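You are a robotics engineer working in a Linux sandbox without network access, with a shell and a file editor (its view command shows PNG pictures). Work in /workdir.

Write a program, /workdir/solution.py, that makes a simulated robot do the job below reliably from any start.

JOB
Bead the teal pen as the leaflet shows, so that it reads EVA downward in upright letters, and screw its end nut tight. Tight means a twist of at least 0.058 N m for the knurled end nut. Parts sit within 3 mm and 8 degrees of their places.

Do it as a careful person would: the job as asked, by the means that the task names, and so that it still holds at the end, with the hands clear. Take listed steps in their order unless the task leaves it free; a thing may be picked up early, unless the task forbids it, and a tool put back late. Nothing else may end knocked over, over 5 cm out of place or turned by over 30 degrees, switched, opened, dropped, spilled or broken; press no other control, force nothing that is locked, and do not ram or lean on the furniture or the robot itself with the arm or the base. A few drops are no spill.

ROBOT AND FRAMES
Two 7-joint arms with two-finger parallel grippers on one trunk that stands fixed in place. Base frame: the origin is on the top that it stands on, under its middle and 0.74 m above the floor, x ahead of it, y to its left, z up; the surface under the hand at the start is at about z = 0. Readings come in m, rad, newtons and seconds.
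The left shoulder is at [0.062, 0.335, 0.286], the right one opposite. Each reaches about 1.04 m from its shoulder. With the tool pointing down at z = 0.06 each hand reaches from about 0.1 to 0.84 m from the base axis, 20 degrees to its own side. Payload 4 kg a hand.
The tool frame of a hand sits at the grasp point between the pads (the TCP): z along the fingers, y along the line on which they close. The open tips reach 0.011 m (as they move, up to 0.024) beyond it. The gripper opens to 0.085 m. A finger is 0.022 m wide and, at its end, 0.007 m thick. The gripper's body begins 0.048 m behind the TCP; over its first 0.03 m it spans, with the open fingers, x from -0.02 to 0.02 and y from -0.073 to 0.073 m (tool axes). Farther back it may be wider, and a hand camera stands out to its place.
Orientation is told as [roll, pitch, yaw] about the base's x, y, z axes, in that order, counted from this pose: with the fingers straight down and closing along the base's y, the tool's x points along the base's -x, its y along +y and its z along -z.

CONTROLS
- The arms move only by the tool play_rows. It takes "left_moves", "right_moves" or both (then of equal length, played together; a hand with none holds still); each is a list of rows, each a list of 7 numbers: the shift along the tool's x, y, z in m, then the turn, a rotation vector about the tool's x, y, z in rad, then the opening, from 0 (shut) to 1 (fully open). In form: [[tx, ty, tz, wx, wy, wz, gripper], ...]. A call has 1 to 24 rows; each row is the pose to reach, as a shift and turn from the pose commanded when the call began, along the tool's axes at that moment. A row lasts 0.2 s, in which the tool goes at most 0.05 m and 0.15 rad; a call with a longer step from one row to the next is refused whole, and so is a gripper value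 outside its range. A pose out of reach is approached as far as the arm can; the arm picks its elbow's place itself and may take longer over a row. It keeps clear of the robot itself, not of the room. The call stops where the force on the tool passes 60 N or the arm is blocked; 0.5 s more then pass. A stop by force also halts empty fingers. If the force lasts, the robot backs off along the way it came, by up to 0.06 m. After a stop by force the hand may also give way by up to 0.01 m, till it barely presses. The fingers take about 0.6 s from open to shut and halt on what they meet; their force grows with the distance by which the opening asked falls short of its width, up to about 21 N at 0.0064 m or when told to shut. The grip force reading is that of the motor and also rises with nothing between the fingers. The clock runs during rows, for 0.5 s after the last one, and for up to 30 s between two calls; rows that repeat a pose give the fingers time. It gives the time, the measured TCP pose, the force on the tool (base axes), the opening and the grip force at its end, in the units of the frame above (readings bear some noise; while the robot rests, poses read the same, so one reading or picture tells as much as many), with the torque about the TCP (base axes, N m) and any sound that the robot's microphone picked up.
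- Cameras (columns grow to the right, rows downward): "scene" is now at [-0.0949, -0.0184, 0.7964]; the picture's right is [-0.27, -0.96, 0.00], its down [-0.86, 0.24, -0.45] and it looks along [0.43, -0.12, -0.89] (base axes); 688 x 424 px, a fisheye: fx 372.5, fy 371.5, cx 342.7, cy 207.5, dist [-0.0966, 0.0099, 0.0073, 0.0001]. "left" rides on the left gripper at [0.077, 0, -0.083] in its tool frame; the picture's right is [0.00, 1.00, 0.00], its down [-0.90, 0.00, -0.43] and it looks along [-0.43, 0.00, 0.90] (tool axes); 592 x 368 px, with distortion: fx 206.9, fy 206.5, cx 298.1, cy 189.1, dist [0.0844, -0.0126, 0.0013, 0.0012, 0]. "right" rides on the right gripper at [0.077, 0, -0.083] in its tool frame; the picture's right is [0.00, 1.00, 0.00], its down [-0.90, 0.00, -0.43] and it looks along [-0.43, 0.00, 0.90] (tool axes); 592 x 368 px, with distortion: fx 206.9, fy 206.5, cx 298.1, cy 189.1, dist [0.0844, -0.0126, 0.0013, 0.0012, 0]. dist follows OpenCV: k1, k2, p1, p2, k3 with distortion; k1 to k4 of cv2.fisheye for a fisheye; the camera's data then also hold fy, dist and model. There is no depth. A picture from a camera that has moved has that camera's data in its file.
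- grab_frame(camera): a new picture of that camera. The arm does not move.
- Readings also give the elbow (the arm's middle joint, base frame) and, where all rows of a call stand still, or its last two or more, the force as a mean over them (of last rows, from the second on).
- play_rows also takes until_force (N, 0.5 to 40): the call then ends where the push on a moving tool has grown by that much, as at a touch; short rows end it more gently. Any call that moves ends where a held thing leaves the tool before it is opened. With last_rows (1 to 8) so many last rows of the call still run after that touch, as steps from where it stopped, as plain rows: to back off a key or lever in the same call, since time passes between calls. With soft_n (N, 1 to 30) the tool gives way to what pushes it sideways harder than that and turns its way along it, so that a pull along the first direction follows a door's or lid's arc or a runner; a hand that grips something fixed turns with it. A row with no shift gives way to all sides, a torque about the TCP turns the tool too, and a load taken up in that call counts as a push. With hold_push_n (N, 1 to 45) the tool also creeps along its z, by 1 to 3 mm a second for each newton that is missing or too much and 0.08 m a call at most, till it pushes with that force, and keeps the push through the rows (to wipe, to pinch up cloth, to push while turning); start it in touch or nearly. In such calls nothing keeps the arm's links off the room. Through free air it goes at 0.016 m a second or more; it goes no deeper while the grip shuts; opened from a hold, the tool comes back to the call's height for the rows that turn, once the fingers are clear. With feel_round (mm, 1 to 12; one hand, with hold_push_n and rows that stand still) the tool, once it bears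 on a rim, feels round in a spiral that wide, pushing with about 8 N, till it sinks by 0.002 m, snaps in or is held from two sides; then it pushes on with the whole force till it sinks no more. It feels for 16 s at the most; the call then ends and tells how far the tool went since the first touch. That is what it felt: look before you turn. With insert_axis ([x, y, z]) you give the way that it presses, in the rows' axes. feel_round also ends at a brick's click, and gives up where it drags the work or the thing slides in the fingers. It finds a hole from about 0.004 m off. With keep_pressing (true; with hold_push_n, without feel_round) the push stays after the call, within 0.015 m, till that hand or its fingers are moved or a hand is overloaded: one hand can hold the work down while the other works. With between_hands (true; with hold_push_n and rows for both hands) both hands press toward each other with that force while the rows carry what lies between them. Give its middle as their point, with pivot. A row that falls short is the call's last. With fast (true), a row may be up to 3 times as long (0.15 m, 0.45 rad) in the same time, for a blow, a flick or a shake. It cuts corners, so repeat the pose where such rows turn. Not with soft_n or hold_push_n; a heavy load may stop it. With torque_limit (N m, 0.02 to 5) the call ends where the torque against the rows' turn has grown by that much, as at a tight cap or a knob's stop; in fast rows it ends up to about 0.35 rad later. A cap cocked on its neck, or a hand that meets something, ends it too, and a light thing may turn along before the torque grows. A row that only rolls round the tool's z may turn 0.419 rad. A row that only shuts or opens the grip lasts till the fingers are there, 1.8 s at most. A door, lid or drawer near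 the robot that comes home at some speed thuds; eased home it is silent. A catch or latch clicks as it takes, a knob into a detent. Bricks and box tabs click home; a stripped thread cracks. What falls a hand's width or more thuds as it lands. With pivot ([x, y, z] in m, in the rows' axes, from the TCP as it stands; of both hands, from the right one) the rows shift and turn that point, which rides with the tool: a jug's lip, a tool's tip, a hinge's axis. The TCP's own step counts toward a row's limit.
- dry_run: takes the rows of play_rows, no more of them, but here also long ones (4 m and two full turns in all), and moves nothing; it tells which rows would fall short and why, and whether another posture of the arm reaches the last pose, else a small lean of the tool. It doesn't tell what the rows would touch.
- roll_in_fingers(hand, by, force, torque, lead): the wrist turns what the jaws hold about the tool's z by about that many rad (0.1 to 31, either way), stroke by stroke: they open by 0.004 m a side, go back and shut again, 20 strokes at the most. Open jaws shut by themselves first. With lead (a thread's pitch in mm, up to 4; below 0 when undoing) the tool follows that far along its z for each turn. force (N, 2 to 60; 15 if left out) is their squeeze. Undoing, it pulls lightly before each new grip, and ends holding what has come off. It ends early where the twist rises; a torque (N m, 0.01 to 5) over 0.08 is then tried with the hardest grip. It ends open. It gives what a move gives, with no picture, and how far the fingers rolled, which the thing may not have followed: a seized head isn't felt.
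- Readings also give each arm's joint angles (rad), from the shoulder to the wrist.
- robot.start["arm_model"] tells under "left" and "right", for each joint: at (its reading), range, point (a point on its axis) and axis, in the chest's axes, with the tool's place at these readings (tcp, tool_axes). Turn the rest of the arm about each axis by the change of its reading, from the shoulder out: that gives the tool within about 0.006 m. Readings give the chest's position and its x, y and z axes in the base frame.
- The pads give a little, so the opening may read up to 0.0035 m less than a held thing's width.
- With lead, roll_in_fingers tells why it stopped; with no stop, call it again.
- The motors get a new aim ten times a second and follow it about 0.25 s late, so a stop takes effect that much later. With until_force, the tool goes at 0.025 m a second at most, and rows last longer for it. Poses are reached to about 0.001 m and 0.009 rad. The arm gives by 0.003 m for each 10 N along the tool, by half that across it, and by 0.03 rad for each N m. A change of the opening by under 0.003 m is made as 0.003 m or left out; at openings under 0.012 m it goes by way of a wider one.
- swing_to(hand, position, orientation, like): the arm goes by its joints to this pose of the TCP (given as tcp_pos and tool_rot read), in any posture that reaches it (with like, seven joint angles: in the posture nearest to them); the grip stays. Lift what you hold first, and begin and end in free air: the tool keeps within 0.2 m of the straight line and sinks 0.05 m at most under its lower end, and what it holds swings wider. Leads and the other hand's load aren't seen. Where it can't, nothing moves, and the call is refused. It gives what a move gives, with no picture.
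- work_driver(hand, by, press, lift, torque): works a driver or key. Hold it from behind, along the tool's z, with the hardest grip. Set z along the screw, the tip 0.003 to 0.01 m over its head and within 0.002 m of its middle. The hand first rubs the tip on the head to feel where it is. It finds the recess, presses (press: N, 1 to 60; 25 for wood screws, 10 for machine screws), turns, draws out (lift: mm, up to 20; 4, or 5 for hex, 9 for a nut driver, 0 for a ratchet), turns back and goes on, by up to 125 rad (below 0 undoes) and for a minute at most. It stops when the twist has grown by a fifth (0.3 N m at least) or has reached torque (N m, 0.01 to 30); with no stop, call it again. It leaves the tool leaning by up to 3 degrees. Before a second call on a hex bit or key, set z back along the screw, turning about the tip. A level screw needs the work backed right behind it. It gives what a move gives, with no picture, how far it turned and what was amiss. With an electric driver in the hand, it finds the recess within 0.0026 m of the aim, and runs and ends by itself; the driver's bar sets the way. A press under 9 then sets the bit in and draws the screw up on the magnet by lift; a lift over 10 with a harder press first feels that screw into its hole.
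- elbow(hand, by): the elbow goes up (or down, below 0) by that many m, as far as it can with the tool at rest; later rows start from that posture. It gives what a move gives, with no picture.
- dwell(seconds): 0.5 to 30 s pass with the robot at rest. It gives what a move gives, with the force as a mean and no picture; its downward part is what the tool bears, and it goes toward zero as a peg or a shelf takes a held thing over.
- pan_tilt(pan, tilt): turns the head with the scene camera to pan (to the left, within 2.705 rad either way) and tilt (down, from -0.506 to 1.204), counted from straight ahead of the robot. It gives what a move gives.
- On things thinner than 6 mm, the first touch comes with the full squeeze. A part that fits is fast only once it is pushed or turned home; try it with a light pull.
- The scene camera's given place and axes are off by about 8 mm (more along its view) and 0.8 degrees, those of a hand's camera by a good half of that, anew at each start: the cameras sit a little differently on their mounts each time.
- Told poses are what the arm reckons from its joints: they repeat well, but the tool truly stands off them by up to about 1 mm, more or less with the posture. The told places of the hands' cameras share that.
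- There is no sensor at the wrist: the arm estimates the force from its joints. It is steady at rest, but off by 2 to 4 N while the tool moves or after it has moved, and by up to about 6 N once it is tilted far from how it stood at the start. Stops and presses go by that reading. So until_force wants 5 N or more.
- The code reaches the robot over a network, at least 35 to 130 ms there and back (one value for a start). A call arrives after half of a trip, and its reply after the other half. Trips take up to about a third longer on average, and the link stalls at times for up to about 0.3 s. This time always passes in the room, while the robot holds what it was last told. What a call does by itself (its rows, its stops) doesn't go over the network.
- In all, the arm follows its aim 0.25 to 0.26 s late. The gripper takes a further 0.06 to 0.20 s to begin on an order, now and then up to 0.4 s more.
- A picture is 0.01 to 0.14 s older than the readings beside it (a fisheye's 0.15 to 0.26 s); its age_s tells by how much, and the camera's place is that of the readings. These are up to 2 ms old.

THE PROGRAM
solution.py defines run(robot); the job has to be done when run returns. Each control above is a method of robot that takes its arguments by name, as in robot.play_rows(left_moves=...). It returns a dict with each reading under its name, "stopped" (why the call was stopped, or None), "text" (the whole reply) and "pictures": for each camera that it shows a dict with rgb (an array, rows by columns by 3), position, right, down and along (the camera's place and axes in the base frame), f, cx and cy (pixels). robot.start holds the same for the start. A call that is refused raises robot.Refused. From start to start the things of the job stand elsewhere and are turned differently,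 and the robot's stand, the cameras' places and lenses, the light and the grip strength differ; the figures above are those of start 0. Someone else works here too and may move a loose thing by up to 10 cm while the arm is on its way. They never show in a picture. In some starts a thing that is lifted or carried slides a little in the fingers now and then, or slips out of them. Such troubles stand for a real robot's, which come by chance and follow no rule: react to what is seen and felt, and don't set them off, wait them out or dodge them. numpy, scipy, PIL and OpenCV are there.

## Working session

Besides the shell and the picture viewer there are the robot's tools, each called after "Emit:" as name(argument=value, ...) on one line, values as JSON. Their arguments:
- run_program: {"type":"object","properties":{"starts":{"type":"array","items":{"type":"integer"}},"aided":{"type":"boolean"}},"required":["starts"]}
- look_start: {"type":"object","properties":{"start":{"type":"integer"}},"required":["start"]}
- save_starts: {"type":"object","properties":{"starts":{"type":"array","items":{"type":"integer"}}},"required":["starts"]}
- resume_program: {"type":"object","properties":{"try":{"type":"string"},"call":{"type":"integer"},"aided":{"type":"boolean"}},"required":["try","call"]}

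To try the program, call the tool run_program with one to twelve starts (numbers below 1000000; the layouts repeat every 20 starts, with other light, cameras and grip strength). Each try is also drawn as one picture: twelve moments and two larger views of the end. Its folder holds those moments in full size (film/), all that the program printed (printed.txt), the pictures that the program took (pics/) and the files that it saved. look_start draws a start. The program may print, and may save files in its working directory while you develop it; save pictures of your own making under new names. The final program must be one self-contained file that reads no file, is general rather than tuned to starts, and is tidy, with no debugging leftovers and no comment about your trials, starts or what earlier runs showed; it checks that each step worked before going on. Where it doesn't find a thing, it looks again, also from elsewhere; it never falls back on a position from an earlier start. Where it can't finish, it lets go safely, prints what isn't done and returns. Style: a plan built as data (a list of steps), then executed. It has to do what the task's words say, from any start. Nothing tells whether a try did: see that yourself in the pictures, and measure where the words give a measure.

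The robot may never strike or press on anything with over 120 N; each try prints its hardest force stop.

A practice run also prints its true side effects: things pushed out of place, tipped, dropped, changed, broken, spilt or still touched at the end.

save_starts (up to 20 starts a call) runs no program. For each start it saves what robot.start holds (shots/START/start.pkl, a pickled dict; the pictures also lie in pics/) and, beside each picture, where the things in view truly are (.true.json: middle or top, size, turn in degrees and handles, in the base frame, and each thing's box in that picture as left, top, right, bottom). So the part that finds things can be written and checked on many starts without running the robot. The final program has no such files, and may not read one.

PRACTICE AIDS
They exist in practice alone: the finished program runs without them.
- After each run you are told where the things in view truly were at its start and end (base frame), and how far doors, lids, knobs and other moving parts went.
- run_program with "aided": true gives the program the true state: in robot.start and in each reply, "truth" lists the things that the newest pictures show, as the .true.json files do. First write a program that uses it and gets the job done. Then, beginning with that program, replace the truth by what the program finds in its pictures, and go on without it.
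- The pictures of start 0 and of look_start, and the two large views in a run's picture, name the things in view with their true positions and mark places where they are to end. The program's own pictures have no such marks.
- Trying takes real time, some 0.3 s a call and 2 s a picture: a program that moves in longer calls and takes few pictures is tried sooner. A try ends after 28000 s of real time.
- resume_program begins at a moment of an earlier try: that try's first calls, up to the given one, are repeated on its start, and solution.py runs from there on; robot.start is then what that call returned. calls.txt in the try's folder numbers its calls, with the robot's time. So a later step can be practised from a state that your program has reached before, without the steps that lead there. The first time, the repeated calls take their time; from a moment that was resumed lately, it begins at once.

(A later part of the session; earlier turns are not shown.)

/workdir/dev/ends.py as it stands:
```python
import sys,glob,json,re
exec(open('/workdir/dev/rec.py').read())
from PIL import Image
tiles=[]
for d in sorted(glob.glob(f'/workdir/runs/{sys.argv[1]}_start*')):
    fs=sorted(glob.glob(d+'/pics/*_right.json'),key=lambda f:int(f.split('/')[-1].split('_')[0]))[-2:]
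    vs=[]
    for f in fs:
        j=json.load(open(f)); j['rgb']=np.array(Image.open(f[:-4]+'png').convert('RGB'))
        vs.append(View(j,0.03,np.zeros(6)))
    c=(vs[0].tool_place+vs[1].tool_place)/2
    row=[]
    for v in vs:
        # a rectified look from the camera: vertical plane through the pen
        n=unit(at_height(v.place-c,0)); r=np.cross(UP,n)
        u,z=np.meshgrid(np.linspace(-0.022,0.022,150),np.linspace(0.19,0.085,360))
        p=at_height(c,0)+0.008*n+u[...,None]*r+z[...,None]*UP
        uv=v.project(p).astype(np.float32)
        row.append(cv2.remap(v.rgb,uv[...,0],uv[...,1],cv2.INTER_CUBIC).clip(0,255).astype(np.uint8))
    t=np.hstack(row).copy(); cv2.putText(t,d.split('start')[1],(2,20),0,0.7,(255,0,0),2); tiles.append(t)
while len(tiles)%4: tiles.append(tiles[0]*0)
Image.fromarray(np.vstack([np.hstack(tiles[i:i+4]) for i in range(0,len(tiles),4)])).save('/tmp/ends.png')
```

View /tmp/faces.png

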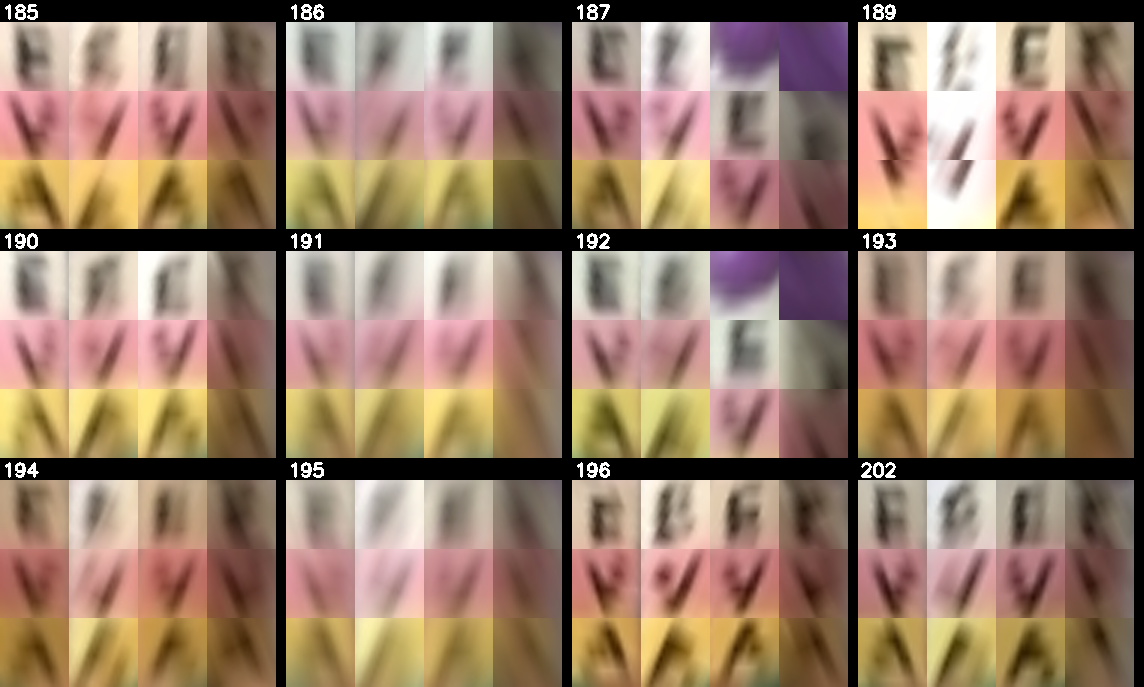

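Emit:
run_program(starts=[4000,4101,4203,4304,4405,4506,4607,4708,4817,4918,5019,5112], aided=false)

```text
start 4000: the program ran to its end; ended at 832 s after 446 calls; force stops 0; side effects: none; picture: runs/040_start4000/film.png
truly, at the start (base frame, m): yellow letter cube middle [0.416, -0.077, 0.02], turned -18.0 degrees; pink letter cube middle [0.4, -0.038, 0.02], turned -103.0 degrees; white letter cube middle [0.395, 0.018, 0.02], turned -103.0 degrees; purple focal bead middle [0.19, -0.165, 0.021], turned -72.0 degrees; knurled end nut middle [0.204, 0.049, 0.02], turned -2.0 degrees; blue letter cube middle [0.365, -0.28, 0.02], turned -104.0 degrees; green letter cube middle [0.355, 0.06, 0.02], turned -82.0 degrees; leaflet middle [0.582, -0.064, 0.133], turned -91.0 degrees; teal pen middle [0.315, -0.07, 0.094], turned -90.0 degrees; grey project board middle [0.315, -0.07, 0.027], turned -90.0 degrees
truly, at the end (base frame, m): yellow letter cube middle [0.315, -0.071, 0.108], turned 89.0 degrees; pink letter cube middle [0.315, -0.072, 0.124], turned 87.0 degrees; white letter cube middle [0.315, -0.073, 0.14], turned -93.0 degrees; purple focal bead middle [0.315, -0.073, 0.157], turned 160.0 degrees; knurled end nut middle [0.316, -0.074, 0.173], turned -135.0 degrees; teal pen middle [0.315, -0.071, 0.094], turned -89.0 degrees; leaflet middle [0.582, -0.064, 0.133], turned -91.0 degrees; grey project board middle [0.315, -0.07, 0.027], turned -90.0 degrees; green letter cube middle [0.355, 0.06, 0.02], turned -82.0 degrees; blue letter cube middle [0.365, -0.28, 0.02], turned -104.0 degrees
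thread the V: the right arm was stopped: the held thing left the tool
thread the V: the right arm was stopped: the held thing left the tool
thread the V: the right arm was stopped: the held thing left the tool
thread the V: the right arm was stopped: the held thing left the tool
thread the focal bead: the right arm was stopped: the held thing left the tool
start the end nut: the right arm was stopped: the held thing left the tool
Done.

start 4101: the program ran to its end; ended at 496 s after 226 calls; force stops 0; side effects: none; picture: runs/040_start4101/film.png
truly, at the start (base frame, m): yellow letter cube middle [0.387, 0.105, 0.02], turned -149.0 degrees; pink letter cube middle [0.359, -0.136, 0.02], turned 61.0 degrees; white letter cube middle [0.285, -0.014, 0.02], turned -94.0 degrees; purple focal bead middle [0.256, 0.11, 0.021], turned 69.0 degrees; teal pen middle [0.315, -0.07, 0.094], turned -90.0 degrees; leaflet middle [0.583, -0.06, 0.133], turned -92.0 degrees; blue letter cube middle [0.365, -0.28, 0.02], turned -104.0 degrees; grey project board middle [0.315, -0.07, 0.027], turned -90.0 degrees; green letter cube middle [0.355, 0.06, 0.02], turned -82.0 degrees; second window handle middle [0.728, 0.407, 0.637], turned to 0.0 degrees (shut 0.0, open 90.0)
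truly, at the end (base frame, m): yellow letter cube middle [0.315, -0.072, 0.108], turned -90.0 degrees; pink letter cube middle [0.315, -0.073, 0.124], turned -91.0 degrees; purple focal bead middle [0.315, -0.074, 0.157], turned 98.0 degrees; knurled end nut middle [0.314, -0.074, 0.173], turned -76.0 degrees; teal pen middle [0.315, -0.072, 0.094], turned -89.0 degrees; leaflet middle [0.583, -0.06, 0.133], turned -92.0 degrees; grey project board middle [0.315, -0.07, 0.027], turned -90.0 degrees; green letter cube middle [0.355, 0.06, 0.02], turned -82.0 degrees; blue letter cube middle [0.365, -0.28, 0.02], turned -104.0 degrees
truly, parts that move: second window handle turns from 0 (shut) to 90 (open) degrees: 0 at the start, 0 to 0 on the way, 0 at the end
Done.

start 4203: the program ran to its end; ended at 456 s after 208 calls; force stops 0; side effects: none; picture: runs/040_start4203/film.png
truly, at the start (base frame, m): yellow letter cube middle [0.278, 0.183, 0.02], turned -127.0 degrees; pink letter cube middle [0.407, 0.034, 0.02], turned 52.0 degrees; white letter cube middle [0.42, -0.071, 0.02], turned 169.0 degrees; purple focal bead middle [0.244, 0.121, 0.021], turned 89.0 degrees; knurled end nut middle [0.207, -0.039, 0.02], turned 81.0 degrees; leaflet middle [0.573, 0.03, 0.133], turned -90.0 degrees; teal pen middle [0.315, 0.03, 0.094], turned -90.0 degrees; blue letter cube middle [0.365, -0.18, 0.02], turned -104.0 degrees; green letter cube middle [0.355, 0.16, 0.02], turned -82.0 degrees; grey project board middle [0.315, 0.03, 0.027], turned -90.0 degrees
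truly, at the end (base frame, m): yellow letter cube middle [0.316, 0.028, 0.108], turned -88.0 degrees; pink letter cube middle [0.316, 0.027, 0.124], turned 93.0 degrees; white letter cube middle [0.316, 0.027, 0.14], turned -178.0 degrees; purple focal bead middle [0.316, 0.027, 0.157], turned 117.0 degrees; knurled end nut middle [0.317, 0.026, 0.173], turned 106.0 degrees; teal pen middle [0.316, 0.028, 0.094], turned -86.0 degrees; blue letter cube middle [0.365, -0.18, 0.02], turned -104.0 degrees; leaflet middle [0.573, 0.03, 0.133], turned -90.0 degrees; grey project board middle [0.315, 0.03, 0.027], turned -90.0 degrees; green letter cube middle [0.355, 0.16, 0.02], turned -82.0 degrees; second window handle middle [0.729, 0.506, 0.637], turned to 0.0 degrees (shut 0.0, open 90.0)
truly, parts that move: second window handle turns from 0 (shut) to 90 (open) degrees: 0 at the start, 0 to 0 on the way, 0 at the end
thread the V: the pink V cube is no longer where it was seen
Done.

start 4304: the program ran to its end; ended at 698 s after 355 calls; force stops 0; side effects: none; picture: runs/040_start4304/film.png
truly, at the start (base frame, m): yellow letter cube middle [0.434, -0.161, 0.02], turned 138.0 degrees; pink letter cube middle [0.457, -0.082, 0.02], turned -81.0 degrees; white letter cube middle [0.368, -0.103, 0.02], turned -148.0 degrees; purple focal bead middle [0.267, 0.188, 0.021], turned -121.0 degrees; knurled end nut middle [0.263, 0.064, 0.02], turned 73.0 degrees; blue letter cube middle [0.415, -0.23, 0.02], turned -104.0 degrees; green letter cube middle [0.405, 0.11, 0.02], turned -82.0 degrees; teal pen middle [0.365, -0.02, 0.094], turned -90.0 degrees; leaflet middle [0.623, -0.02, 0.133], turned -90.0 degrees; grey project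 board middle [0.365, -0.02, 0.027], turned -90.0 degrees
truly, at the end (base frame, m): yellow letter cube middle [0.365, -0.022, 0.108], turned 175.0 degrees; pink letter cube middle [0.365, -0.022, 0.124], turned -1.0 degrees; white letter cube middle [0.365, -0.023, 0.14], turned 86.0 degrees; purple focal bead middle [0.365, -0.023, 0.157], turned -98.0 degrees; knurled end nut middle [0.365, -0.024, 0.173], turned -84.0 degrees; teal pen middle [0.365, -0.022, 0.094], turned -96.0 degrees; grey project board middle [0.365, -0.02, 0.027], turned -90.0 degrees; blue letter cube middle [0.415, -0.23, 0.02], turned -104.0 degrees; leaflet middle [0.623, -0.02, 0.133], turned -90.0 degrees; green letter cube middle [0.405, 0.11, 0.02], turned -82.0 degrees
thread the V: the right arm was stopped: the held thing left the tool
start the end nut: the right arm was stopped: the held thing left the tool
start the end nut: the right arm was stopped: the held thing left the tool
start the end nut: the right arm was stopped: the held thing left the tool
Done.

start 4405: the program ran to its end; ended at 441 s after 191 calls; force stops 0; side effects: none; picture: runs/040_start4405/film.png
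truly, at the start (base frame, m): yellow letter cube middle [0.414, -0.075, 0.02], turned -20.0 degrees; pink letter cube middle [0.416, 0.126, 0.02], turned -28.0 degrees; white letter cube middle [0.476, -0.173, 0.02], turned -113.0 degrees; purple focal bead middle [0.301, -0.036, 0.021], turned -129.0 degrees; knurled end nut middle [0.25, 0.143, 0.02], turned -52.0 degrees; teal pen middle [0.365, -0.07, 0.094], turned -90.0 degrees; green letter cube middle [0.405, 0.06, 0.02], turned -82.0 degrees; blue letter cube middle [0.415, -0.28, 0.02], turned -104.0 degrees; leaflet middle [0.624, -0.017, 0.133], turned -90.0 degrees; grey project board middle [0.365, -0.07, 0.027], turned -90.0 degrees
truly, at the end (base frame, m): yellow letter cube middle [0.364, -0.072, 0.108], turned -1.0 degrees; pink letter cube middle [0.364, -0.072, 0.124], turned -1.0 degrees; white letter cube middle [0.364, -0.072, 0.14], turned -91.0 degrees; purple focal bead middle [0.364, -0.072, 0.157], turned -72.0 degrees; knurled end nut middle [0.364, -0.073, 0.173], turned -28.0 degrees; teal pen middle [0.365, -0.071, 0.094], turned -90.0 degrees; grey project board middle [0.365, -0.07, 0.027], turned -90.0 degrees; green letter cube middle [0.405, 0.06, 0.02], turned -82.0 degrees; leaflet middle [0.624, -0.017, 0.133], turned -90.0 degrees; blue letter cube middle [0.415, -0.28, 0.02], turned -104.0 degrees
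thread the A: the yellow A cube is no longer where it was seen
Done.

start 4506: the program ran to its end; ended at 489 s after 221 calls; force stops 0; side effects: none; picture: runs/040_start4506/film.png
truly, at the start (base frame, m): yellow letter cube middle [0.391, -0.2, 0.02], turned 180.0 degrees; pink letter cube middle [0.382, 0.111, 0.02], turned 98.0 degrees; white letter cube middle [0.334, -0.113, 0.02], turned -5.0 degrees; purple focal bead middle [0.24, -0.143, 0.021], turned 156.0 degrees; knurled end nut middle [0.208, 0.082, 0.02], turned -25.0 degrees; green letter cube middle [0.355, 0.06, 0.02], turned -82.0 degrees; leaflet middle [0.573, -0.07, 0.133], turned -90.0 degrees; blue letter cube middle [0.365, -0.28, 0.02], turned -104.0 degrees; teal pen middle [0.315, -0.07, 0.094], turned -90.0 degrees; grey project board middle [0.315, -0.07, 0.027], turned -90.0 degrees
truly, at the end (base frame, m): yellow letter cube middle [0.315, -0.072, 0.108], turned -179.0 degrees; pink letter cube middle [0.314, -0.072, 0.124], turned -179.0 degrees; white letter cube middle [0.314, -0.073, 0.14], turned 90.0 degrees; purple focal bead middle [0.314, -0.074, 0.157], turned -175.0 degrees; knurled end nut middle [0.314, -0.074, 0.173], turned -5.0 degrees; teal pen middle [0.314, -0.071, 0.094], turned -89.0 degrees; leaflet middle [0.573, -0.07, 0.133], turned -90.0 degrees; grey project board middle [0.315, -0.07, 0.027], turned -90.0 degrees; green letter cube middle [0.355, 0.06, 0.02], turned -82.0 degrees; blue letter cube middle [0.365, -0.28, 0.02], turned -104.0 degrees
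Done.

start 4607: the program ran to its end; ended at 477 s after 222 calls; force stops 0; side effects: none; picture: runs/040_start4607/film.png
truly, at the start (base frame, m): yellow letter cube middle [0.465, -0.143, 0.02], turned 70.0 degrees; pink letter cube middle [0.355, 0.081, 0.02], turned -164.0 degrees; white letter cube middle [0.406, -0.184, 0.02], turned -26.0 degrees; purple focal bead middle [0.242, 0.127, 0.021], turned 153.0 degrees; knurled end nut middle [0.289, -0.25, 0.02], turned 14.0 degrees; blue letter cube middle [0.415, -0.28, 0.02], turned -104.0 degrees; teal pen middle [0.365, -0.07, 0.094], turned -90.0 degrees; leaflet middle [0.623, -0.07, 0.133], turned -90.0 degrees; green letter cube middle [0.405, 0.06, 0.02], turned -82.0 degrees; grey project board middle [0.365, -0.07, 0.027], turned -90.0 degrees
truly, at the end (base frame, m): yellow letter cube middle [0.365, -0.072, 0.108], turned 88.0 degrees; pink letter cube middle [0.365, -0.073, 0.124], turned -92.0 degrees; white letter cube middle [0.365, -0.073, 0.14], turned -3.0 degrees; purple focal bead middle [0.364, -0.074, 0.157], turned -178.0 degrees; knurled end nut middle [0.364, -0.075, 0.173], turned 34.0 degrees; teal pen middle [0.364, -0.072, 0.094], turned -89.0 degrees; grey project board middle [0.365, -0.07, 0.027], turned -90.0 degrees; leaflet middle [0.623, -0.07, 0.133], turned -90.0 degrees; green letter cube middle [0.405, 0.06, 0.02], turned -82.0 degrees; blue letter cube middle [0.415, -0.28, 0.02], turned -104.0 degrees
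Done.

start 4708: the program ran to its end; ended at 641 s after 309 calls; force stops 0; side effects: none; picture: runs/040_start4708/film.png
truly, at the start (base frame, m): yellow letter cube middle [0.309, 0.195, 0.02], turned 66.0 degrees; pink letter cube middle [0.292, 0.125, 0.02], turned 46.0 degrees; white letter cube middle [0.383, 0.051, 0.02], turned 57.0 degrees; purple focal bead middle [0.22, 0.186, 0.021], turned -30.0 degrees; leaflet middle [0.58, 0.017, 0.133], turned -91.0 degrees; teal pen middle [0.315, 0.03, 0.094], turned -90.0 degrees; grey project board middle [0.315, 0.03, 0.027], turned -90.0 degrees; blue letter cube middle [0.365, -0.18, 0.02], turned -104.0 degrees; green letter cube middle [0.355, 0.16, 0.02], turned -82.0 degrees
truly, at the end (base frame, m): yellow letter cube middle [0.315, 0.028, 0.108], turned 94.0 degrees; pink letter cube middle [0.315, 0.027, 0.124], turned 94.0 degrees; white letter cube middle [0.315, 0.026, 0.14], turned 2.0 degrees; purple focal bead middle [0.316, 0.026, 0.157], turned -5.0 degrees; knurled end nut middle [0.316, 0.025, 0.173], turned 120.0 degrees; teal pen middle [0.315, 0.028, 0.094], turned -87.0 degrees; blue letter cube middle [0.365, -0.18, 0.02], turned -104.0 degrees; leaflet middle [0.58, 0.017, 0.133], turned -91.0 degrees; grey project board middle [0.315, 0.03, 0.027], turned -90.0 degrees; green letter cube middle [0.355, 0.16, 0.02], turned -82.0 degrees; second window handle middle [0.729, 0.506, 0.637], turned to 0.0 degrees (shut 0.0, open 90.0)
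truly, parts that move: second window handle turns from 0 (shut) to 90 (open) degrees: 0 at the start, 0 to 0 on the way, 0 at the end
thread the A: the right arm was stopped: the held thing left the tool
thread the V: the right arm was stopped: the held thing left the tool
thread the E: the right arm was stopped: the held thing left the tool
start the end nut: the end nut slid in the fingers
Done.

start 4817: the program ran to its end; ended at 456 s after 199 calls; force stops 0; side effects: none; picture: runs/040_start4817/film.png
truly, at the start (base frame, m): yellow letter cube middle [0.473, 0.041, 0.02], turned 27.0 degrees; pink letter cube middle [0.36, 0.295, 0.02], turned -151.0 degrees; white letter cube middle [0.465, 0.118, 0.02], turned -93.0 degrees; purple focal bead middle [0.314, 0.121, 0.021], turned -117.0 degrees; knurled end nut middle [0.265, -0.081, 0.02], turned 124.0 degrees; teal pen middle [0.365, 0.08, 0.094], turned -90.0 degrees; blue letter cube middle [0.415, -0.13, 0.02], turned -104.0 degrees; green letter cube middle [0.405, 0.21, 0.02], turned -82.0 degrees; grey project board middle [0.365, 0.08, 0.027], turned -90.0 degrees; leaflet middle [0.623, 0.08, 0.133], turned -90.0 degrees; second window handle middle [0.779, 0.556, 0.637], turned to 0.0 degrees (shut 0.0, open 90.0)
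truly, at the end (base frame, m): yellow letter cube middle [0.365, 0.078, 0.108], turned 89.0 degrees; pink letter cube middle [0.365, 0.078, 0.124], turned -91.0 degrees; white letter cube middle [0.365, 0.078, 0.14], turned -91.0 degrees; purple focal bead middle [0.365, 0.077, 0.157], turned -118.0 degrees; knurled end nut middle [0.364, 0.077, 0.173], turned 144.0 degrees; teal pen middle [0.365, 0.079, 0.094], turned -90.0 degrees; blue letter cube middle [0.415, -0.13, 0.02], turned -104.0 degrees; grey project board middle [0.365, 0.08, 0.027], turned -90.0 degrees; leaflet middle [0.623, 0.08, 0.133], turned -90.0 degrees
truly, parts that move: second window handle turns from 0 (shut) to 90 (open) degrees: 0 at the start, 0 to 0 on the way, 0 at the end
Done.

start 4918: the program ran to its end; ended at 498 s after 237 calls; force stops 0; side effects: none; picture: runs/040_start4918/film.png
truly, at the start (base frame, m): yellow letter cube middle [0.359, -0.229, 0.02], turned 160.0 degrees; pink letter cube middle [0.374, 0.064, 0.02], turned 121.0 degrees; white letter cube middle [0.397, -0.237, 0.02], turned 71.0 degrees; purple focal bead middle [0.232, -0.251, 0.021], turned -74.0 degrees; knurled end nut middle [0.255, -0.072, 0.02], turned 161.0 degrees; blue letter cube middle [0.415, -0.33, 0.02], turned -104.0 degrees; teal pen middle [0.365, -0.12, 0.094], turned -90.0 degrees; leaflet middle [0.627, -0.081, 0.133], turned -90.0 degrees; grey project board middle [0.365, -0.12, 0.027], turned -90.0 degrees; green letter cube middle [0.405, 0.01, 0.02], turned -82.0 degrees
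truly, at the end (base frame, m): yellow letter cube middle [0.365, -0.121, 0.108], turned -179.0 degrees; pink letter cube middle [0.364, -0.121, 0.124], turned 179.0 degrees; white letter cube middle [0.364, -0.121, 0.14], turned 89.0 degrees; purple focal bead middle [0.364, -0.122, 0.157], turned -41.0 degrees; knurled end nut middle [0.363, -0.122, 0.173], turned -175.0 degrees; teal pen middle [0.364, -0.121, 0.094], turned -89.0 degrees; grey project board middle [0.365, -0.12, 0.027], turned -90.0 degrees; green letter cube middle [0.405, 0.01, 0.02], turned -82.0 degrees; leaflet middle [0.627, -0.081, 0.133], turned -90.0 degrees; blue letter cube middle [0.415, -0.33, 0.02], turned -104.0 degrees
start the end nut: the right arm was stopped: the held thing left the tool
Done.

start 5019: the program ran to its end; ended at 525 s after 233 calls; force stops 0; side effects: none; picture: runs/040_start5019/film.png
truly, at the start (base frame, m): yellow letter cube middle [0.453, -0.127, 0.02], turned -120.0 degrees; pink letter cube middle [0.349, -0.043, 0.02], turned -127.0 degrees; white letter cube middle [0.456, 0.074, 0.02], turned -101.0 degrees; purple focal bead middle [0.279, 0.006, 0.021], turned 148.0 degrees; knurled end nut middle [0.227, 0.002, 0.02], turned 119.0 degrees; teal pen middle [0.365, 0.08, 0.094], turned -90.0 degrees; green letter cube middle [0.405, 0.21, 0.02], turned -82.0 degrees; leaflet middle [0.638, 0.064, 0.133], turned -90.0 degrees; grey project board middle [0.365, 0.08, 0.027], turned -90.0 degrees; blue letter cube middle [0.415, -0.13, 0.02], turned -104.0 degrees
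truly, at the end (base frame, m): yellow letter cube middle [0.367, 0.078, 0.108], turned -88.0 degrees; pink letter cube middle [0.367, 0.078, 0.124], turned 1.0 degrees; white letter cube middle [0.367, 0.078, 0.14], turned 1.0 degrees; purple focal bead middle [0.368, 0.077, 0.157], turned 177.0 degrees; knurled end nut middle [0.368, 0.077, 0.173], turned 138.0 degrees; teal pen middle [0.367, 0.079, 0.094], turned -86.0 degrees; blue letter cube middle [0.415, -0.13, 0.02], turned -104.0 degrees; grey project board middle [0.365, 0.08, 0.027], turned -90.0 degrees; leaflet middle [0.638, 0.064, 0.133], turned -90.0 degrees
thread the V: the right arm was stopped: the held thing left the tool
Done.

start 5112: the program ran to its end; ended at 517 s after 242 calls; force stops 0; side effects: none; picture: runs/040_start5112/film.png
truly, at the start (base frame, m): yellow letter cube middle [0.429, 0.058, 0.02], turned 84.0 degrees; pink letter cube middle [0.396, 0.128, 0.02], turned 68.0 degrees; white letter cube middle [0.364, 0.086, 0.02], turned -13.0 degrees; purple focal bead middle [0.266, 0.107, 0.021], turned 84.0 degrees; knurled end nut middle [0.293, -0.253, 0.02], turned 86.0 degrees; green letter cube middle [0.405, 0.16, 0.02], turned -82.0 degrees; teal pen middle [0.365, 0.03, 0.094], turned -90.0 degrees; leaflet middle [0.629, 0.049, 0.133], turned -92.0 degrees; grey project board middle [0.365, 0.03, 0.027], turned -90.0 degrees; blue letter cube middle [0.415, -0.18, 0.02], turned -104.0 degrees
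truly, at the end (base frame, m): yellow letter cube middle [0.365, 0.032, 0.108], turned -88.0 degrees; pink letter cube middle [0.365, 0.032, 0.124], turned -176.0 degrees; white letter cube middle [0.365, 0.032, 0.14], turned 4.0 degrees; purple focal bead middle [0.365, 0.032, 0.157], turned 116.0 degrees; knurled end nut middle [0.365, 0.032, 0.173], turned 102.0 degrees; teal pen middle [0.365, 0.031, 0.094], turned -88.0 degrees; blue letter cube middle [0.415, -0.18, 0.02], turned -104.0 degrees; grey project board middle [0.365, 0.03, 0.027], turned -90.0 degrees; leaflet middle [0.629, 0.049, 0.133], turned -92.0 degrees; green letter cube middle [0.405, 0.16, 0.02], turned -82.0 degrees
Done.
```

```bash
cd /workdir && python3 dev/ends.py 040 && python3 dev/faces.py 040
```

```text
000 A up 0.65 down 0.40; V up 0.79 down 0.49; E up 0.76 down 0.61;
101 A up 0.74 down 0.48; V up 0.77 down 0.57; E up 0.73 down 0.61;
203 A up 0.77 down 0.48; V up 0.79 down 0.58; E up 0.73 down 0.58;
304 A up 0.67 down 0.34; V up 0.70 down 0.54; E up 0.71 down 0.57;
405 A up 0.80 down 0.47; V up 0.80 down 0.54; E up 0.74 down 0.58;
506 A up 0.76 down 0.43; V up 0.82 down 0.55; E up 0.76 down 0.60;
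607 A up 0.77 down 0.49; V up 0.78 down 0.51; E up 0.75 down 0.61;
708 A up 0.38 down 0.25; V up 0.61 down 0.64 !!; E up 0.59 down 0.52;
817 A up 0.76 down 0.49; V up 0.75 down 0.59; E up 0.75 down 0.63;
918 A up 0.77 down 0.44; V up 0.78 down 0.56; E up 0.72 down 0.57;
019 A up 0.81 down 0.48; V up 0.81 down 0.60; E up 0.76 down 0.54;
112 A up 0.78 down 0.50; V up 0.79 down 0.54; E up 0.74 down 0.61;
```

View /tmp/ends.png

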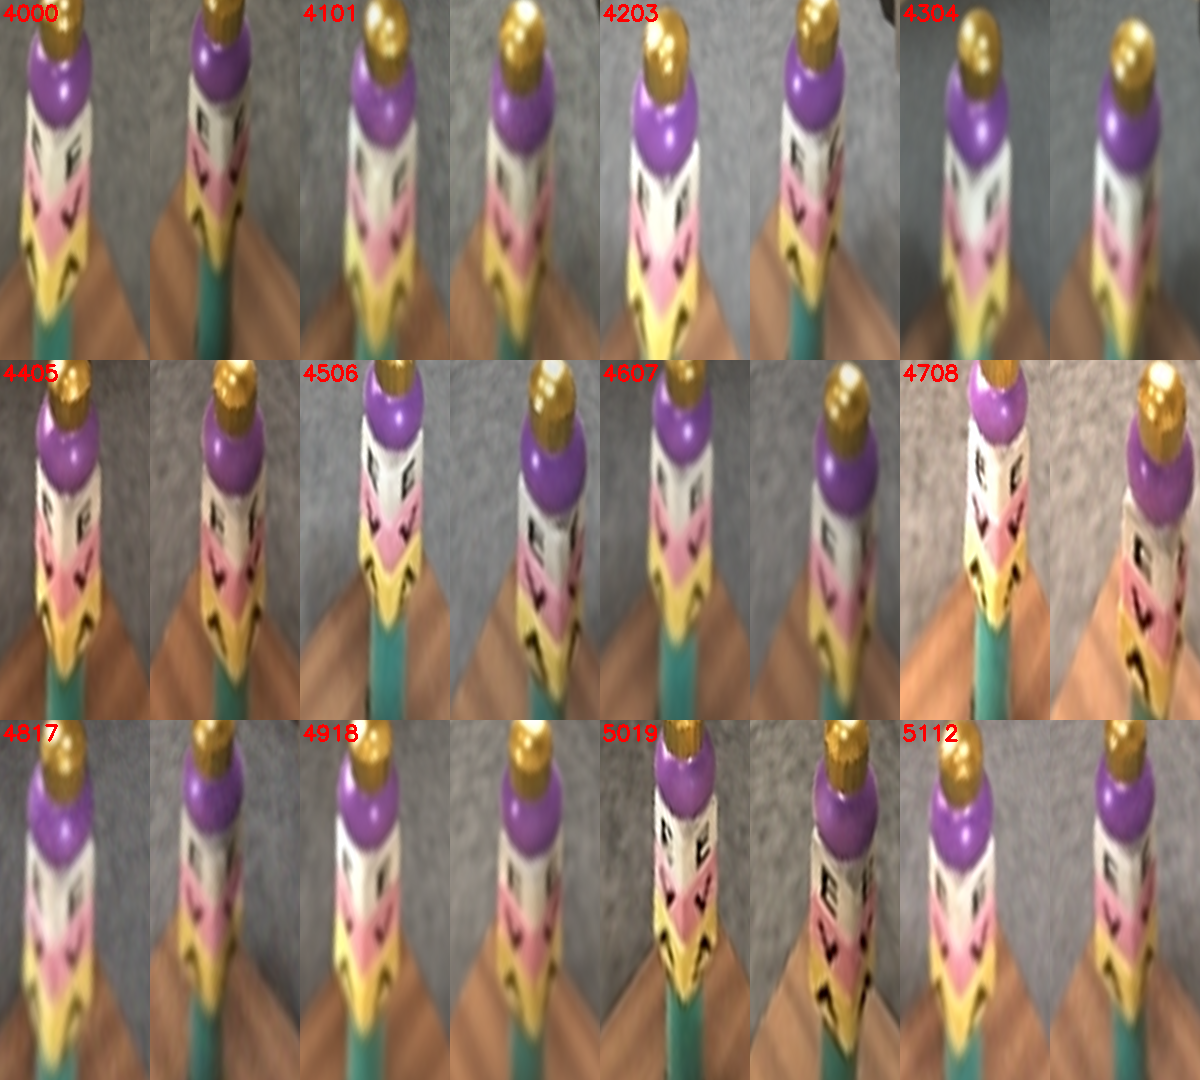

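Emit:
run_program(starts=[70009,81210,92411,103613,214814,326015,437216,548402,659606,770807,882012,993218], aided=false)

```text
start 70009: the program ran to its end; ended at 547 s after 256 calls; force stops 0; side effects: none; picture: runs/041_start70009/film.png
truly, at the start (base frame, m): yellow letter cube middle [0.374, -0.223, 0.02], turned -134.0 degrees; pink letter cube middle [0.387, 0.042, 0.02], turned -77.0 degrees; white letter cube middle [0.474, -0.042, 0.02], turned -30.0 degrees; purple focal bead middle [0.285, 0.125, 0.021], turned -103.0 degrees; teal pen middle [0.365, -0.02, 0.094], turned -90.0 degrees; green letter cube middle [0.405, 0.11, 0.02], turned -82.0 degrees; leaflet middle [0.632, 0.067, 0.133], turned -90.0 degrees; blue letter cube middle [0.415, -0.23, 0.02], turned -104.0 degrees; grey project board middle [0.365, -0.02, 0.027], turned -90.0 degrees
truly, at the end (base frame, m): yellow letter cube middle [0.365, -0.021, 0.108], turned -89.0 degrees; pink letter cube middle [0.365, -0.022, 0.124], turned 1.0 degrees; white letter cube middle [0.365, -0.022, 0.14], turned 90.0 degrees; purple focal bead middle [0.364, -0.022, 0.157], turned -39.0 degrees; knurled end nut middle [0.364, -0.022, 0.173], turned -107.0 degrees; teal pen middle [0.364, -0.021, 0.094], turned -87.0 degrees; grey project board middle [0.365, -0.02, 0.027], turned -90.0 degrees; blue letter cube middle [0.415, -0.23, 0.02], turned -104.0 degrees; green letter cube middle [0.405, 0.11, 0.02], turned -82.0 degrees; leaflet middle [0.632, 0.067, 0.133], turned -90.0 degrees
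thread the focal bead: the purple bead slid in the fingers
start the end nut: the right arm was stopped: the held thing left the tool
Done.

start 81210: the program ran to its end; ended at 446 s after 184 calls; force stops 0; side effects: none; picture: runs/041_start81210/film.png
truly, at the start (base frame, m): yellow letter cube middle [0.405, -0.14, 0.02], turned 170.0 degrees; pink letter cube middle [0.414, 0.047, 0.02], turned -52.0 degrees; white letter cube middle [0.286, -0.193, 0.02], turned -16.0 degrees; purple focal bead middle [0.233, 0.082, 0.021], turned -36.0 degrees; knurled end nut middle [0.234, 0.231, 0.02], turned -14.0 degrees; blue letter cube middle [0.365, -0.18, 0.02], turned -104.0 degrees; leaflet middle [0.579, 0.028, 0.133], turned -91.0 degrees; teal pen middle [0.315, 0.03, 0.094], turned -90.0 degrees; green letter cube middle [0.355, 0.16, 0.02], turned -82.0 degrees; grey project board middle [0.315, 0.03, 0.027], turned -90.0 degrees
truly, at the end (base frame, m): yellow letter cube middle [0.315, 0.029, 0.108], turned -180.0 degrees; pink letter cube middle [0.315, 0.028, 0.124], turned -1.0 degrees; white letter cube middle [0.315, 0.027, 0.14], turned -1.0 degrees; purple focal bead middle [0.315, 0.027, 0.157], turned -9.0 degrees; knurled end nut middle [0.314, 0.026, 0.173], turned 12.0 degrees; teal pen middle [0.315, 0.029, 0.094], turned -90.0 degrees; blue letter cube middle [0.365, -0.18, 0.02], turned -104.0 degrees; leaflet middle [0.579, 0.028, 0.133], turned -91.0 degrees; grey project board middle [0.315, 0.03, 0.027], turned -90.0 degrees; green letter cube middle [0.355, 0.16, 0.02], turned -82.0 degrees; second window handle middle [0.728, 0.507, 0.637], turned to 0.0 degrees (shut 0.0, open 90.0)
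truly, parts that move: second window handle turns from 0 (shut) to 90 (open) degrees: 0 at the start, 0 to 0 on the way, 0 at the end
Done.

start 92411: the program ran to its end; ended at 461 s after 214 calls; force stops 0; side effects: none; picture: runs/041_start92411/film.png
truly, at the start (base frame, m): yellow letter cube middle [0.456, -0.037, 0.02], turned 106.0 degrees; pink letter cube middle [0.338, -0.071, 0.02], turned -157.0 degrees; white letter cube middle [0.46, 0.087, 0.02], turned 51.0 degrees; purple focal bead middle [0.306, 0.092, 0.021], turned 70.0 degrees; knurled end nut middle [0.243, -0.142, 0.02], turned -127.0 degrees; teal pen middle [0.365, 0.03, 0.094], turned -90.0 degrees; green letter cube middle [0.405, 0.16, 0.02], turned -82.0 degrees; blue letter cube middle [0.415, -0.18, 0.02], turned -104.0 degrees; leaflet middle [0.626, 0.042, 0.133], turned -91.0 degrees; grey project board middle [0.365, 0.03, 0.027], turned -90.0 degrees
truly, at the end (base frame, m): yellow letter cube middle [0.364, 0.029, 0.108], turned 180.0 degrees; pink letter cube middle [0.365, 0.029, 0.124], turned -90.0 degrees; white letter cube middle [0.364, 0.028, 0.14], turned 90.0 degrees; purple focal bead middle [0.365, 0.028, 0.157], turned 102.0 degrees; knurled end nut middle [0.365, 0.027, 0.173], turned -108.0 degrees; teal pen middle [0.365, 0.029, 0.094], turned -89.0 degrees; blue letter cube middle [0.415, -0.18, 0.02], turned -104.0 degrees; grey project board middle [0.365, 0.03, 0.027], turned -90.0 degrees; leaflet middle [0.626, 0.042, 0.133], turned -91.0 degrees; green letter cube middle [0.405, 0.16, 0.02], turned -82.0 degrees
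thread the E: the right arm was stopped: the held thing left the tool
Done.

start 103613: the program ran to its end; ended at 658 s after 332 calls; force stops 0; side effects: none; picture: runs/041_start103613/film.png
truly, at the start (base frame, m): yellow letter cube middle [0.445, -0.176, 0.02], turned 149.0 degrees; pink letter cube middle [0.345, -0.115, 0.02], turned 26.0 degrees; white letter cube middle [0.345, -0.004, 0.02], turned 98.0 degrees; purple focal bead middle [0.295, 0.079, 0.021], turned 139.0 degrees; knurled end nut middle [0.281, 0.132, 0.02], turned -70.0 degrees; teal pen middle [0.365, -0.07, 0.094], turned -90.0 degrees; blue letter cube middle [0.415, -0.28, 0.02], turned -104.0 degrees; leaflet middle [0.628, -0.122, 0.133], turned -91.0 degrees; green letter cube middle [0.405, 0.06, 0.02], turned -82.0 degrees; grey project board middle [0.365, -0.07, 0.027], turned -90.0 degrees
truly, at the end (base frame, m): yellow letter cube middle [0.365, -0.072, 0.108], turned -180.0 degrees; pink letter cube middle [0.365, -0.072, 0.124], turned 90.0 degrees; white letter cube middle [0.365, -0.072, 0.14], turned 179.0 degrees; purple focal bead middle [0.365, -0.072, 0.157], turned 157.0 degrees; knurled end nut middle [0.364, -0.073, 0.173], turned -164.0 degrees; teal pen middle [0.365, -0.071, 0.094], turned -89.0 degrees; grey project board middle [0.365, -0.07, 0.027], turned -90.0 degrees; green letter cube middle [0.405, 0.06, 0.02], turned -82.0 degrees; leaflet middle [0.628, -0.122, 0.133], turned -91.0 degrees; blue letter cube middle [0.415, -0.28, 0.02], turned -104.0 degrees
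thread the A: the right arm was stopped: the held thing left the tool
thread the V: the right arm was stopped: the held thing left the tool
thread the focal bead: the right arm was stopped: the held thing left the tool
start the end nut: the right arm was stopped: the held thing left the tool
Done.

start 214814: the program ran to its end; ended at 489 s after 229 calls; force stops 0; side effects: none; picture: runs/041_start214814/film.png
truly, at the start (base frame, m): yellow letter cube middle [0.384, -0.08, 0.02], turned -114.0 degrees; pink letter cube middle [0.349, 0.135, 0.02], turned -152.0 degrees; white letter cube middle [0.419, 0.052, 0.02], turned 3.0 degrees; purple focal bead middle [0.242, -0.159, 0.021], turned -18.0 degrees; knurled end nut middle [0.302, -0.083, 0.02], turned -117.0 degrees; blue letter cube middle [0.415, -0.23, 0.02], turned -104.0 degrees; teal pen middle [0.365, -0.02, 0.094], turned -90.0 degrees; grey project board middle [0.365, -0.02, 0.027], turned -90.0 degrees; green letter cube middle [0.405, 0.11, 0.02], turned -82.0 degrees; leaflet middle [0.623, -0.02, 0.133], turned -90.0 degrees
truly, at the end (base frame, m): yellow letter cube middle [0.366, -0.022, 0.108], turned -178.0 degrees; pink letter cube middle [0.366, -0.023, 0.124], turned -88.0 degrees; white letter cube middle [0.366, -0.023, 0.14], turned 0.0 degrees; purple focal bead middle [0.366, -0.023, 0.157], turned 14.0 degrees; knurled end nut middle [0.367, -0.024, 0.173], turned -110.0 degrees; teal pen middle [0.366, -0.022, 0.094], turned -86.0 degrees; grey project board middle [0.365, -0.02, 0.027], turned -90.0 degrees; blue letter cube middle [0.415, -0.23, 0.02], turned -104.0 degrees; leaflet middle [0.623, -0.02, 0.133], turned -90.0 degrees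; green letter cube middle [0.405, 0.11, 0.02], turned -82.0 degrees
thread the A: the yellow A cube is no longer where it was seen
Done.

start 326015: the program ran to its end; ended at 522 s after 259 calls; force stops 0; side effects: none; picture: runs/041_start326015/film.png
truly, at the start (base frame, m): yellow letter cube middle [0.358, 0.137, 0.02], turned 150.0 degrees; pink letter cube middle [0.343, -0.001, 0.02], turned -128.0 degrees; white letter cube middle [0.438, 0.155, 0.02], turned 48.0 degrees; purple focal bead middle [0.295, 0.218, 0.021], turned -79.0 degrees; knurled end nut middle [0.288, -0.145, 0.02], turned -140.0 degrees; teal pen middle [0.365, 0.08, 0.094], turned -90.0 degrees; blue letter cube middle [0.415, -0.13, 0.02], turned -104.0 degrees; grey project board middle [0.365, 0.08, 0.027], turned -90.0 degrees; leaflet middle [0.627, 0.077, 0.133], turned -89.0 degrees; green letter cube middle [0.405, 0.21, 0.02], turned -82.0 degrees
truly, at the end (base frame, m): yellow letter cube middle [0.365, 0.079, 0.108], turned -177.0 degrees; pink letter cube middle [0.365, 0.078, 0.124], turned -87.0 degrees; white letter cube middle [0.365, 0.078, 0.14], turned 93.0 degrees; purple focal bead middle [0.365, 0.077, 0.157], turned -46.0 degrees; knurled end nut middle [0.364, 0.077, 0.173], turned -124.0 degrees; teal pen middle [0.365, 0.079, 0.094], turned -88.0 degrees; blue letter cube middle [0.415, -0.13, 0.02], turned -104.0 degrees; grey project board middle [0.365, 0.08, 0.027], turned -90.0 degrees; leaflet middle [0.627, 0.077, 0.133], turned -89.0 degrees
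thread the A: the right arm was stopped: the held thing left the tool
Done.

start 437216: the program ran to its end; ended at 926 s after 524 calls; force stops 0; side effects: none; picture: runs/041_start437216/film.png
truly, at the start (base frame, m): yellow letter cube middle [0.394, 0.123, 0.02], turned -136.0 degrees; pink letter cube middle [0.391, 0.157, 0.02], turned 159.0 degrees; white letter cube middle [0.358, -0.058, 0.02], turned 175.0 degrees; purple focal bead middle [0.179, -0.089, 0.021], turned -86.0 degrees; green letter cube middle [0.355, 0.11, 0.02], turned -82.0 degrees; blue letter cube middle [0.365, -0.23, 0.02], turned -104.0 degrees; teal pen middle [0.315, -0.02, 0.094], turned -90.0 degrees; leaflet middle [0.582, -0.033, 0.133], turned -90.0 degrees; grey project board middle [0.315, -0.02, 0.027], turned -90.0 degrees
truly, at the end (base frame, m): yellow letter cube middle [0.315, -0.021, 0.108], turned -91.0 degrees; pink letter cube middle [0.316, -0.021, 0.124], turned 179.0 degrees; white letter cube middle [0.315, -0.021, 0.14], turned 178.0 degrees; purple focal bead middle [0.316, -0.022, 0.157], turned -43.0 degrees; knurled end nut middle [0.316, -0.021, 0.173], turned 63.0 degrees; teal pen middle [0.315, -0.021, 0.094], turned -91.0 degrees; leaflet middle [0.582, -0.033, 0.133], turned -90.0 degrees; blue letter cube middle [0.365, -0.23, 0.02], turned -104.0 degrees; grey project board middle [0.315, -0.02, 0.027], turned -90.0 degrees; green letter cube middle [0.355, 0.11, 0.02], turned -82.0 degrees
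thread the E: the right arm was stopped: the held thing left the tool
thread the E: the right arm was stopped: the held thing left the tool
thread the E: the right arm was stopped: the held thing left the tool
start the end nut: the right arm was stopped: the held thing left the tool
start the end nut: the right arm was stopped: the held thing left the tool
start the end nut: the right arm was stopped: the held thing left the tool
start the end nut: the right arm was stopped: the held thing left the tool
Done.

start 548402: the program ran to its end; ended at 481 s after 224 calls; force stops 0; side effects: none; picture: runs/041_start548402/film.png
truly, at the start (base frame, m): yellow letter cube middle [0.412, 0.056, 0.02], turned 175.0 degrees; pink letter cube middle [0.321, 0.081, 0.02], turned 123.0 degrees; white letter cube middle [0.446, -0.127, 0.02], turned -96.0 degrees; purple focal bead middle [0.291, 0.213, 0.021], turned 58.0 degrees; knurled end nut middle [0.23, -0.038, 0.02], turned -41.0 degrees; teal pen middle [0.365, 0.08, 0.094], turned -90.0 degrees; green letter cube middle [0.405, 0.21, 0.02], turned -82.0 degrees; leaflet middle [0.633, 0.098, 0.133], turned -90.0 degrees; grey project board middle [0.365, 0.08, 0.027], turned -90.0 degrees; blue letter cube middle [0.415, -0.13, 0.02], turned -104.0 degrees
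truly, at the end (base frame, m): yellow letter cube middle [0.366, 0.079, 0.108], turned -88.0 degrees; pink letter cube middle [0.366, 0.079, 0.124], turned -179.0 degrees; white letter cube middle [0.366, 0.079, 0.14], turned -89.0 degrees; purple focal bead middle [0.366, 0.078, 0.157], turned 90.0 degrees; knurled end nut middle [0.365, 0.078, 0.173], turned -19.0 degrees; teal pen middle [0.365, 0.079, 0.094], turned -88.0 degrees; blue letter cube middle [0.415, -0.13, 0.02], turned -104.0 degrees; grey project board middle [0.365, 0.08, 0.027], turned -90.0 degrees; leaflet middle [0.633, 0.098, 0.133], turned -90.0 degrees
thread the A: the yellow A cube is no longer where it was seen
Done.

start 659606: the program ran to its end; ended at 634 s after 325 calls; force stops 0; side effects: none; picture: runs/041_start659606/film.png
truly, at the start (base frame, m): yellow letter cube middle [0.391, -0.2, 0.02], turned 180.0 degrees; pink letter cube middle [0.382, 0.111, 0.02], turned 98.0 degrees; white letter cube middle [0.334, -0.113, 0.02], turned -5.0 degrees; blue letter cube middle [0.365, -0.28, 0.02], turned -104.0 degrees; green letter cube middle [0.355, 0.06, 0.02], turned -82.0 degrees; leaflet middle [0.573, -0.07, 0.133], turned -90.0 degrees; teal pen middle [0.315, -0.07, 0.094], turned -90.0 degrees; grey project board middle [0.315, -0.07, 0.027], turned -90.0 degrees
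truly, at the end (base frame, m): yellow letter cube middle [0.314, -0.072, 0.108], turned -180.0 degrees; pink letter cube middle [0.314, -0.073, 0.124], turned 179.0 degrees; white letter cube middle [0.314, -0.073, 0.14], turned 178.0 degrees; purple focal bead middle [0.314, -0.073, 0.157], turned -177.0 degrees; knurled end nut middle [0.314, -0.073, 0.173], turned 12.0 degrees; teal pen middle [0.314, -0.072, 0.094], turned -89.0 degrees; leaflet middle [0.573, -0.07, 0.133], turned -90.0 degrees; grey project board middle [0.314, -0.071, 0.027], turned -90.0 degrees; green letter cube middle [0.354, 0.059, 0.02], turned -82.0 degrees; blue letter cube middle [0.364, -0.281, 0.02], turned -104.0 degrees
thread the E: the fingers missed the white E cube
thread the E: the fingers met something on the way to the white E cube
thread the E: the right arm was stopped: the held thing left the tool
thread the E: the white E cube slid in the fingers
Done.

start 770807: the program ran to its end; ended at 495 s after 229 calls; force stops 0; side effects: none; picture: runs/041_start770807/film.png
truly, at the start (base frame, m): yellow letter cube middle [0.465, -0.143, 0.02], turned 70.0 degrees; pink letter cube middle [0.355, 0.081, 0.02], turned -164.0 degrees; white letter cube middle [0.406, -0.184, 0.02], turned -26.0 degrees; purple focal bead middle [0.242, 0.127, 0.021], turned 153.0 degrees; knurled end nut middle [0.289, -0.25, 0.02], turned 14.0 degrees; blue letter cube middle [0.415, -0.28, 0.02], turned -104.0 degrees; teal pen middle [0.365, -0.07, 0.094], turned -90.0 degrees; leaflet middle [0.623, -0.07, 0.133], turned -90.0 degrees; green letter cube middle [0.405, 0.06, 0.02], turned -82.0 degrees; grey project board middle [0.365, -0.07, 0.027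], turned -90.0 degrees
truly, at the end (base frame, m): yellow letter cube middle [0.366, -0.071, 0.108], turned 91.0 degrees; pink letter cube middle [0.367, -0.072, 0.124], turned -89.0 degrees; white letter cube middle [0.367, -0.072, 0.14], turned 0.0 degrees; purple focal bead middle [0.367, -0.072, 0.157], turned -176.0 degrees; knurled end nut middle [0.368, -0.073, 0.173], turned 35.0 degrees; teal pen middle [0.366, -0.071, 0.094], turned -89.0 degrees; grey project board middle [0.365, -0.07, 0.027], turned -90.0 degrees; leaflet middle [0.623, -0.07, 0.133], turned -90.0 degrees; green letter cube middle [0.405, 0.06, 0.02], turned -82.0 degrees; blue letter cube middle [0.415, -0.28, 0.02], turned -104.0 degrees
thread the V: the pink V cube is no longer where it was seen
Done.

start 882012: the program ran to its end; ended at 543 s after 256 calls; force stops 0; side effects: none; picture: runs/041_start882012/film.png
truly, at the start (base frame, m): yellow letter cube middle [0.429, 0.058, 0.02], turned 84.0 degrees; pink letter cube middle [0.396, 0.128, 0.02], turned 68.0 degrees; white letter cube middle [0.364, 0.086, 0.02], turned -13.0 degrees; purple focal bead middle [0.266, 0.107, 0.021], turned 84.0 degrees; knurled end nut middle [0.293, -0.253, 0.02], turned 86.0 degrees; teal pen middle [0.365, 0.03, 0.094], turned -90.0 degrees; green letter cube middle [0.405, 0.16, 0.02], turned -82.0 degrees; blue letter cube middle [0.415, -0.18, 0.02], turned -104.0 degrees; leaflet middle [0.629, 0.049, 0.133], turned -92.0 degrees; grey project board middle [0.365, 0.03, 0.027], turned -90.0 degrees
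truly, at the end (base frame, m): yellow letter cube middle [0.363, 0.03, 0.108], turned 179.0 degrees; pink letter cube middle [0.363, 0.029, 0.124], turned 179.0 degrees; white letter cube middle [0.363, 0.029, 0.14], turned -1.0 degrees; purple focal bead middle [0.362, 0.029, 0.157], turned 111.0 degrees; knurled end nut middle [0.363, 0.029, 0.173], turned 104.0 degrees; teal pen middle [0.364, 0.029, 0.094], turned -91.0 degrees; blue letter cube middle [0.415, -0.18, 0.02], turned -104.0 degrees; grey project board middle [0.365, 0.03, 0.027], turned -90.0 degrees; leaflet middle [0.629, 0.049, 0.133], turned -92.0 degrees; green letter cube middle [0.405, 0.16, 0.02], turned -82.0 degrees
thread the A: the yellow A cube is no longer where it was seen
Done.

start 993218: the program ran to its end; ended at 487 s after 218 calls; force stops 0; side effects: none; picture: runs/041_start993218/film.png
truly, at the start (base frame, m): yellow letter cube middle [0.359, -0.229, 0.02], turned 160.0 degrees; pink letter cube middle [0.374, 0.064, 0.02], turned 121.0 degrees; white letter cube middle [0.397, -0.237, 0.02], turned 71.0 degrees; blue letter cube middle [0.415, -0.33, 0.02], turned -104.0 degrees; teal pen middle [0.365, -0.12, 0.094], turned -90.0 degrees; leaflet middle [0.627, -0.081, 0.133], turned -90.0 degrees; green letter cube middle [0.405, 0.01, 0.02], turned -82.0 degrees; grey project board middle [0.365, -0.12, 0.027], turned -90.0 degrees
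truly, at the end (base frame, m): yellow letter cube middle [0.364, -0.121, 0.108], turned -176.0 degrees; pink letter cube middle [0.364, -0.122, 0.124], turned -177.0 degrees; white letter cube middle [0.364, -0.122, 0.14], turned 92.0 degrees; purple focal bead middle [0.364, -0.123, 0.157], turned -40.0 degrees; knurled end nut middle [0.364, -0.123, 0.173], turned -178.0 degrees; teal pen middle [0.365, -0.121, 0.094], turned -87.0 degrees; grey project board middle [0.365, -0.12, 0.027], turned -90.0 degrees; green letter cube middle [0.405, 0.01, 0.02], turned -82.0 degrees; leaflet middle [0.627, -0.081, 0.133], turned -90.0 degrees; blue letter cube middle [0.415, -0.33, 0.02], turned -104.0 degrees
Done.
```

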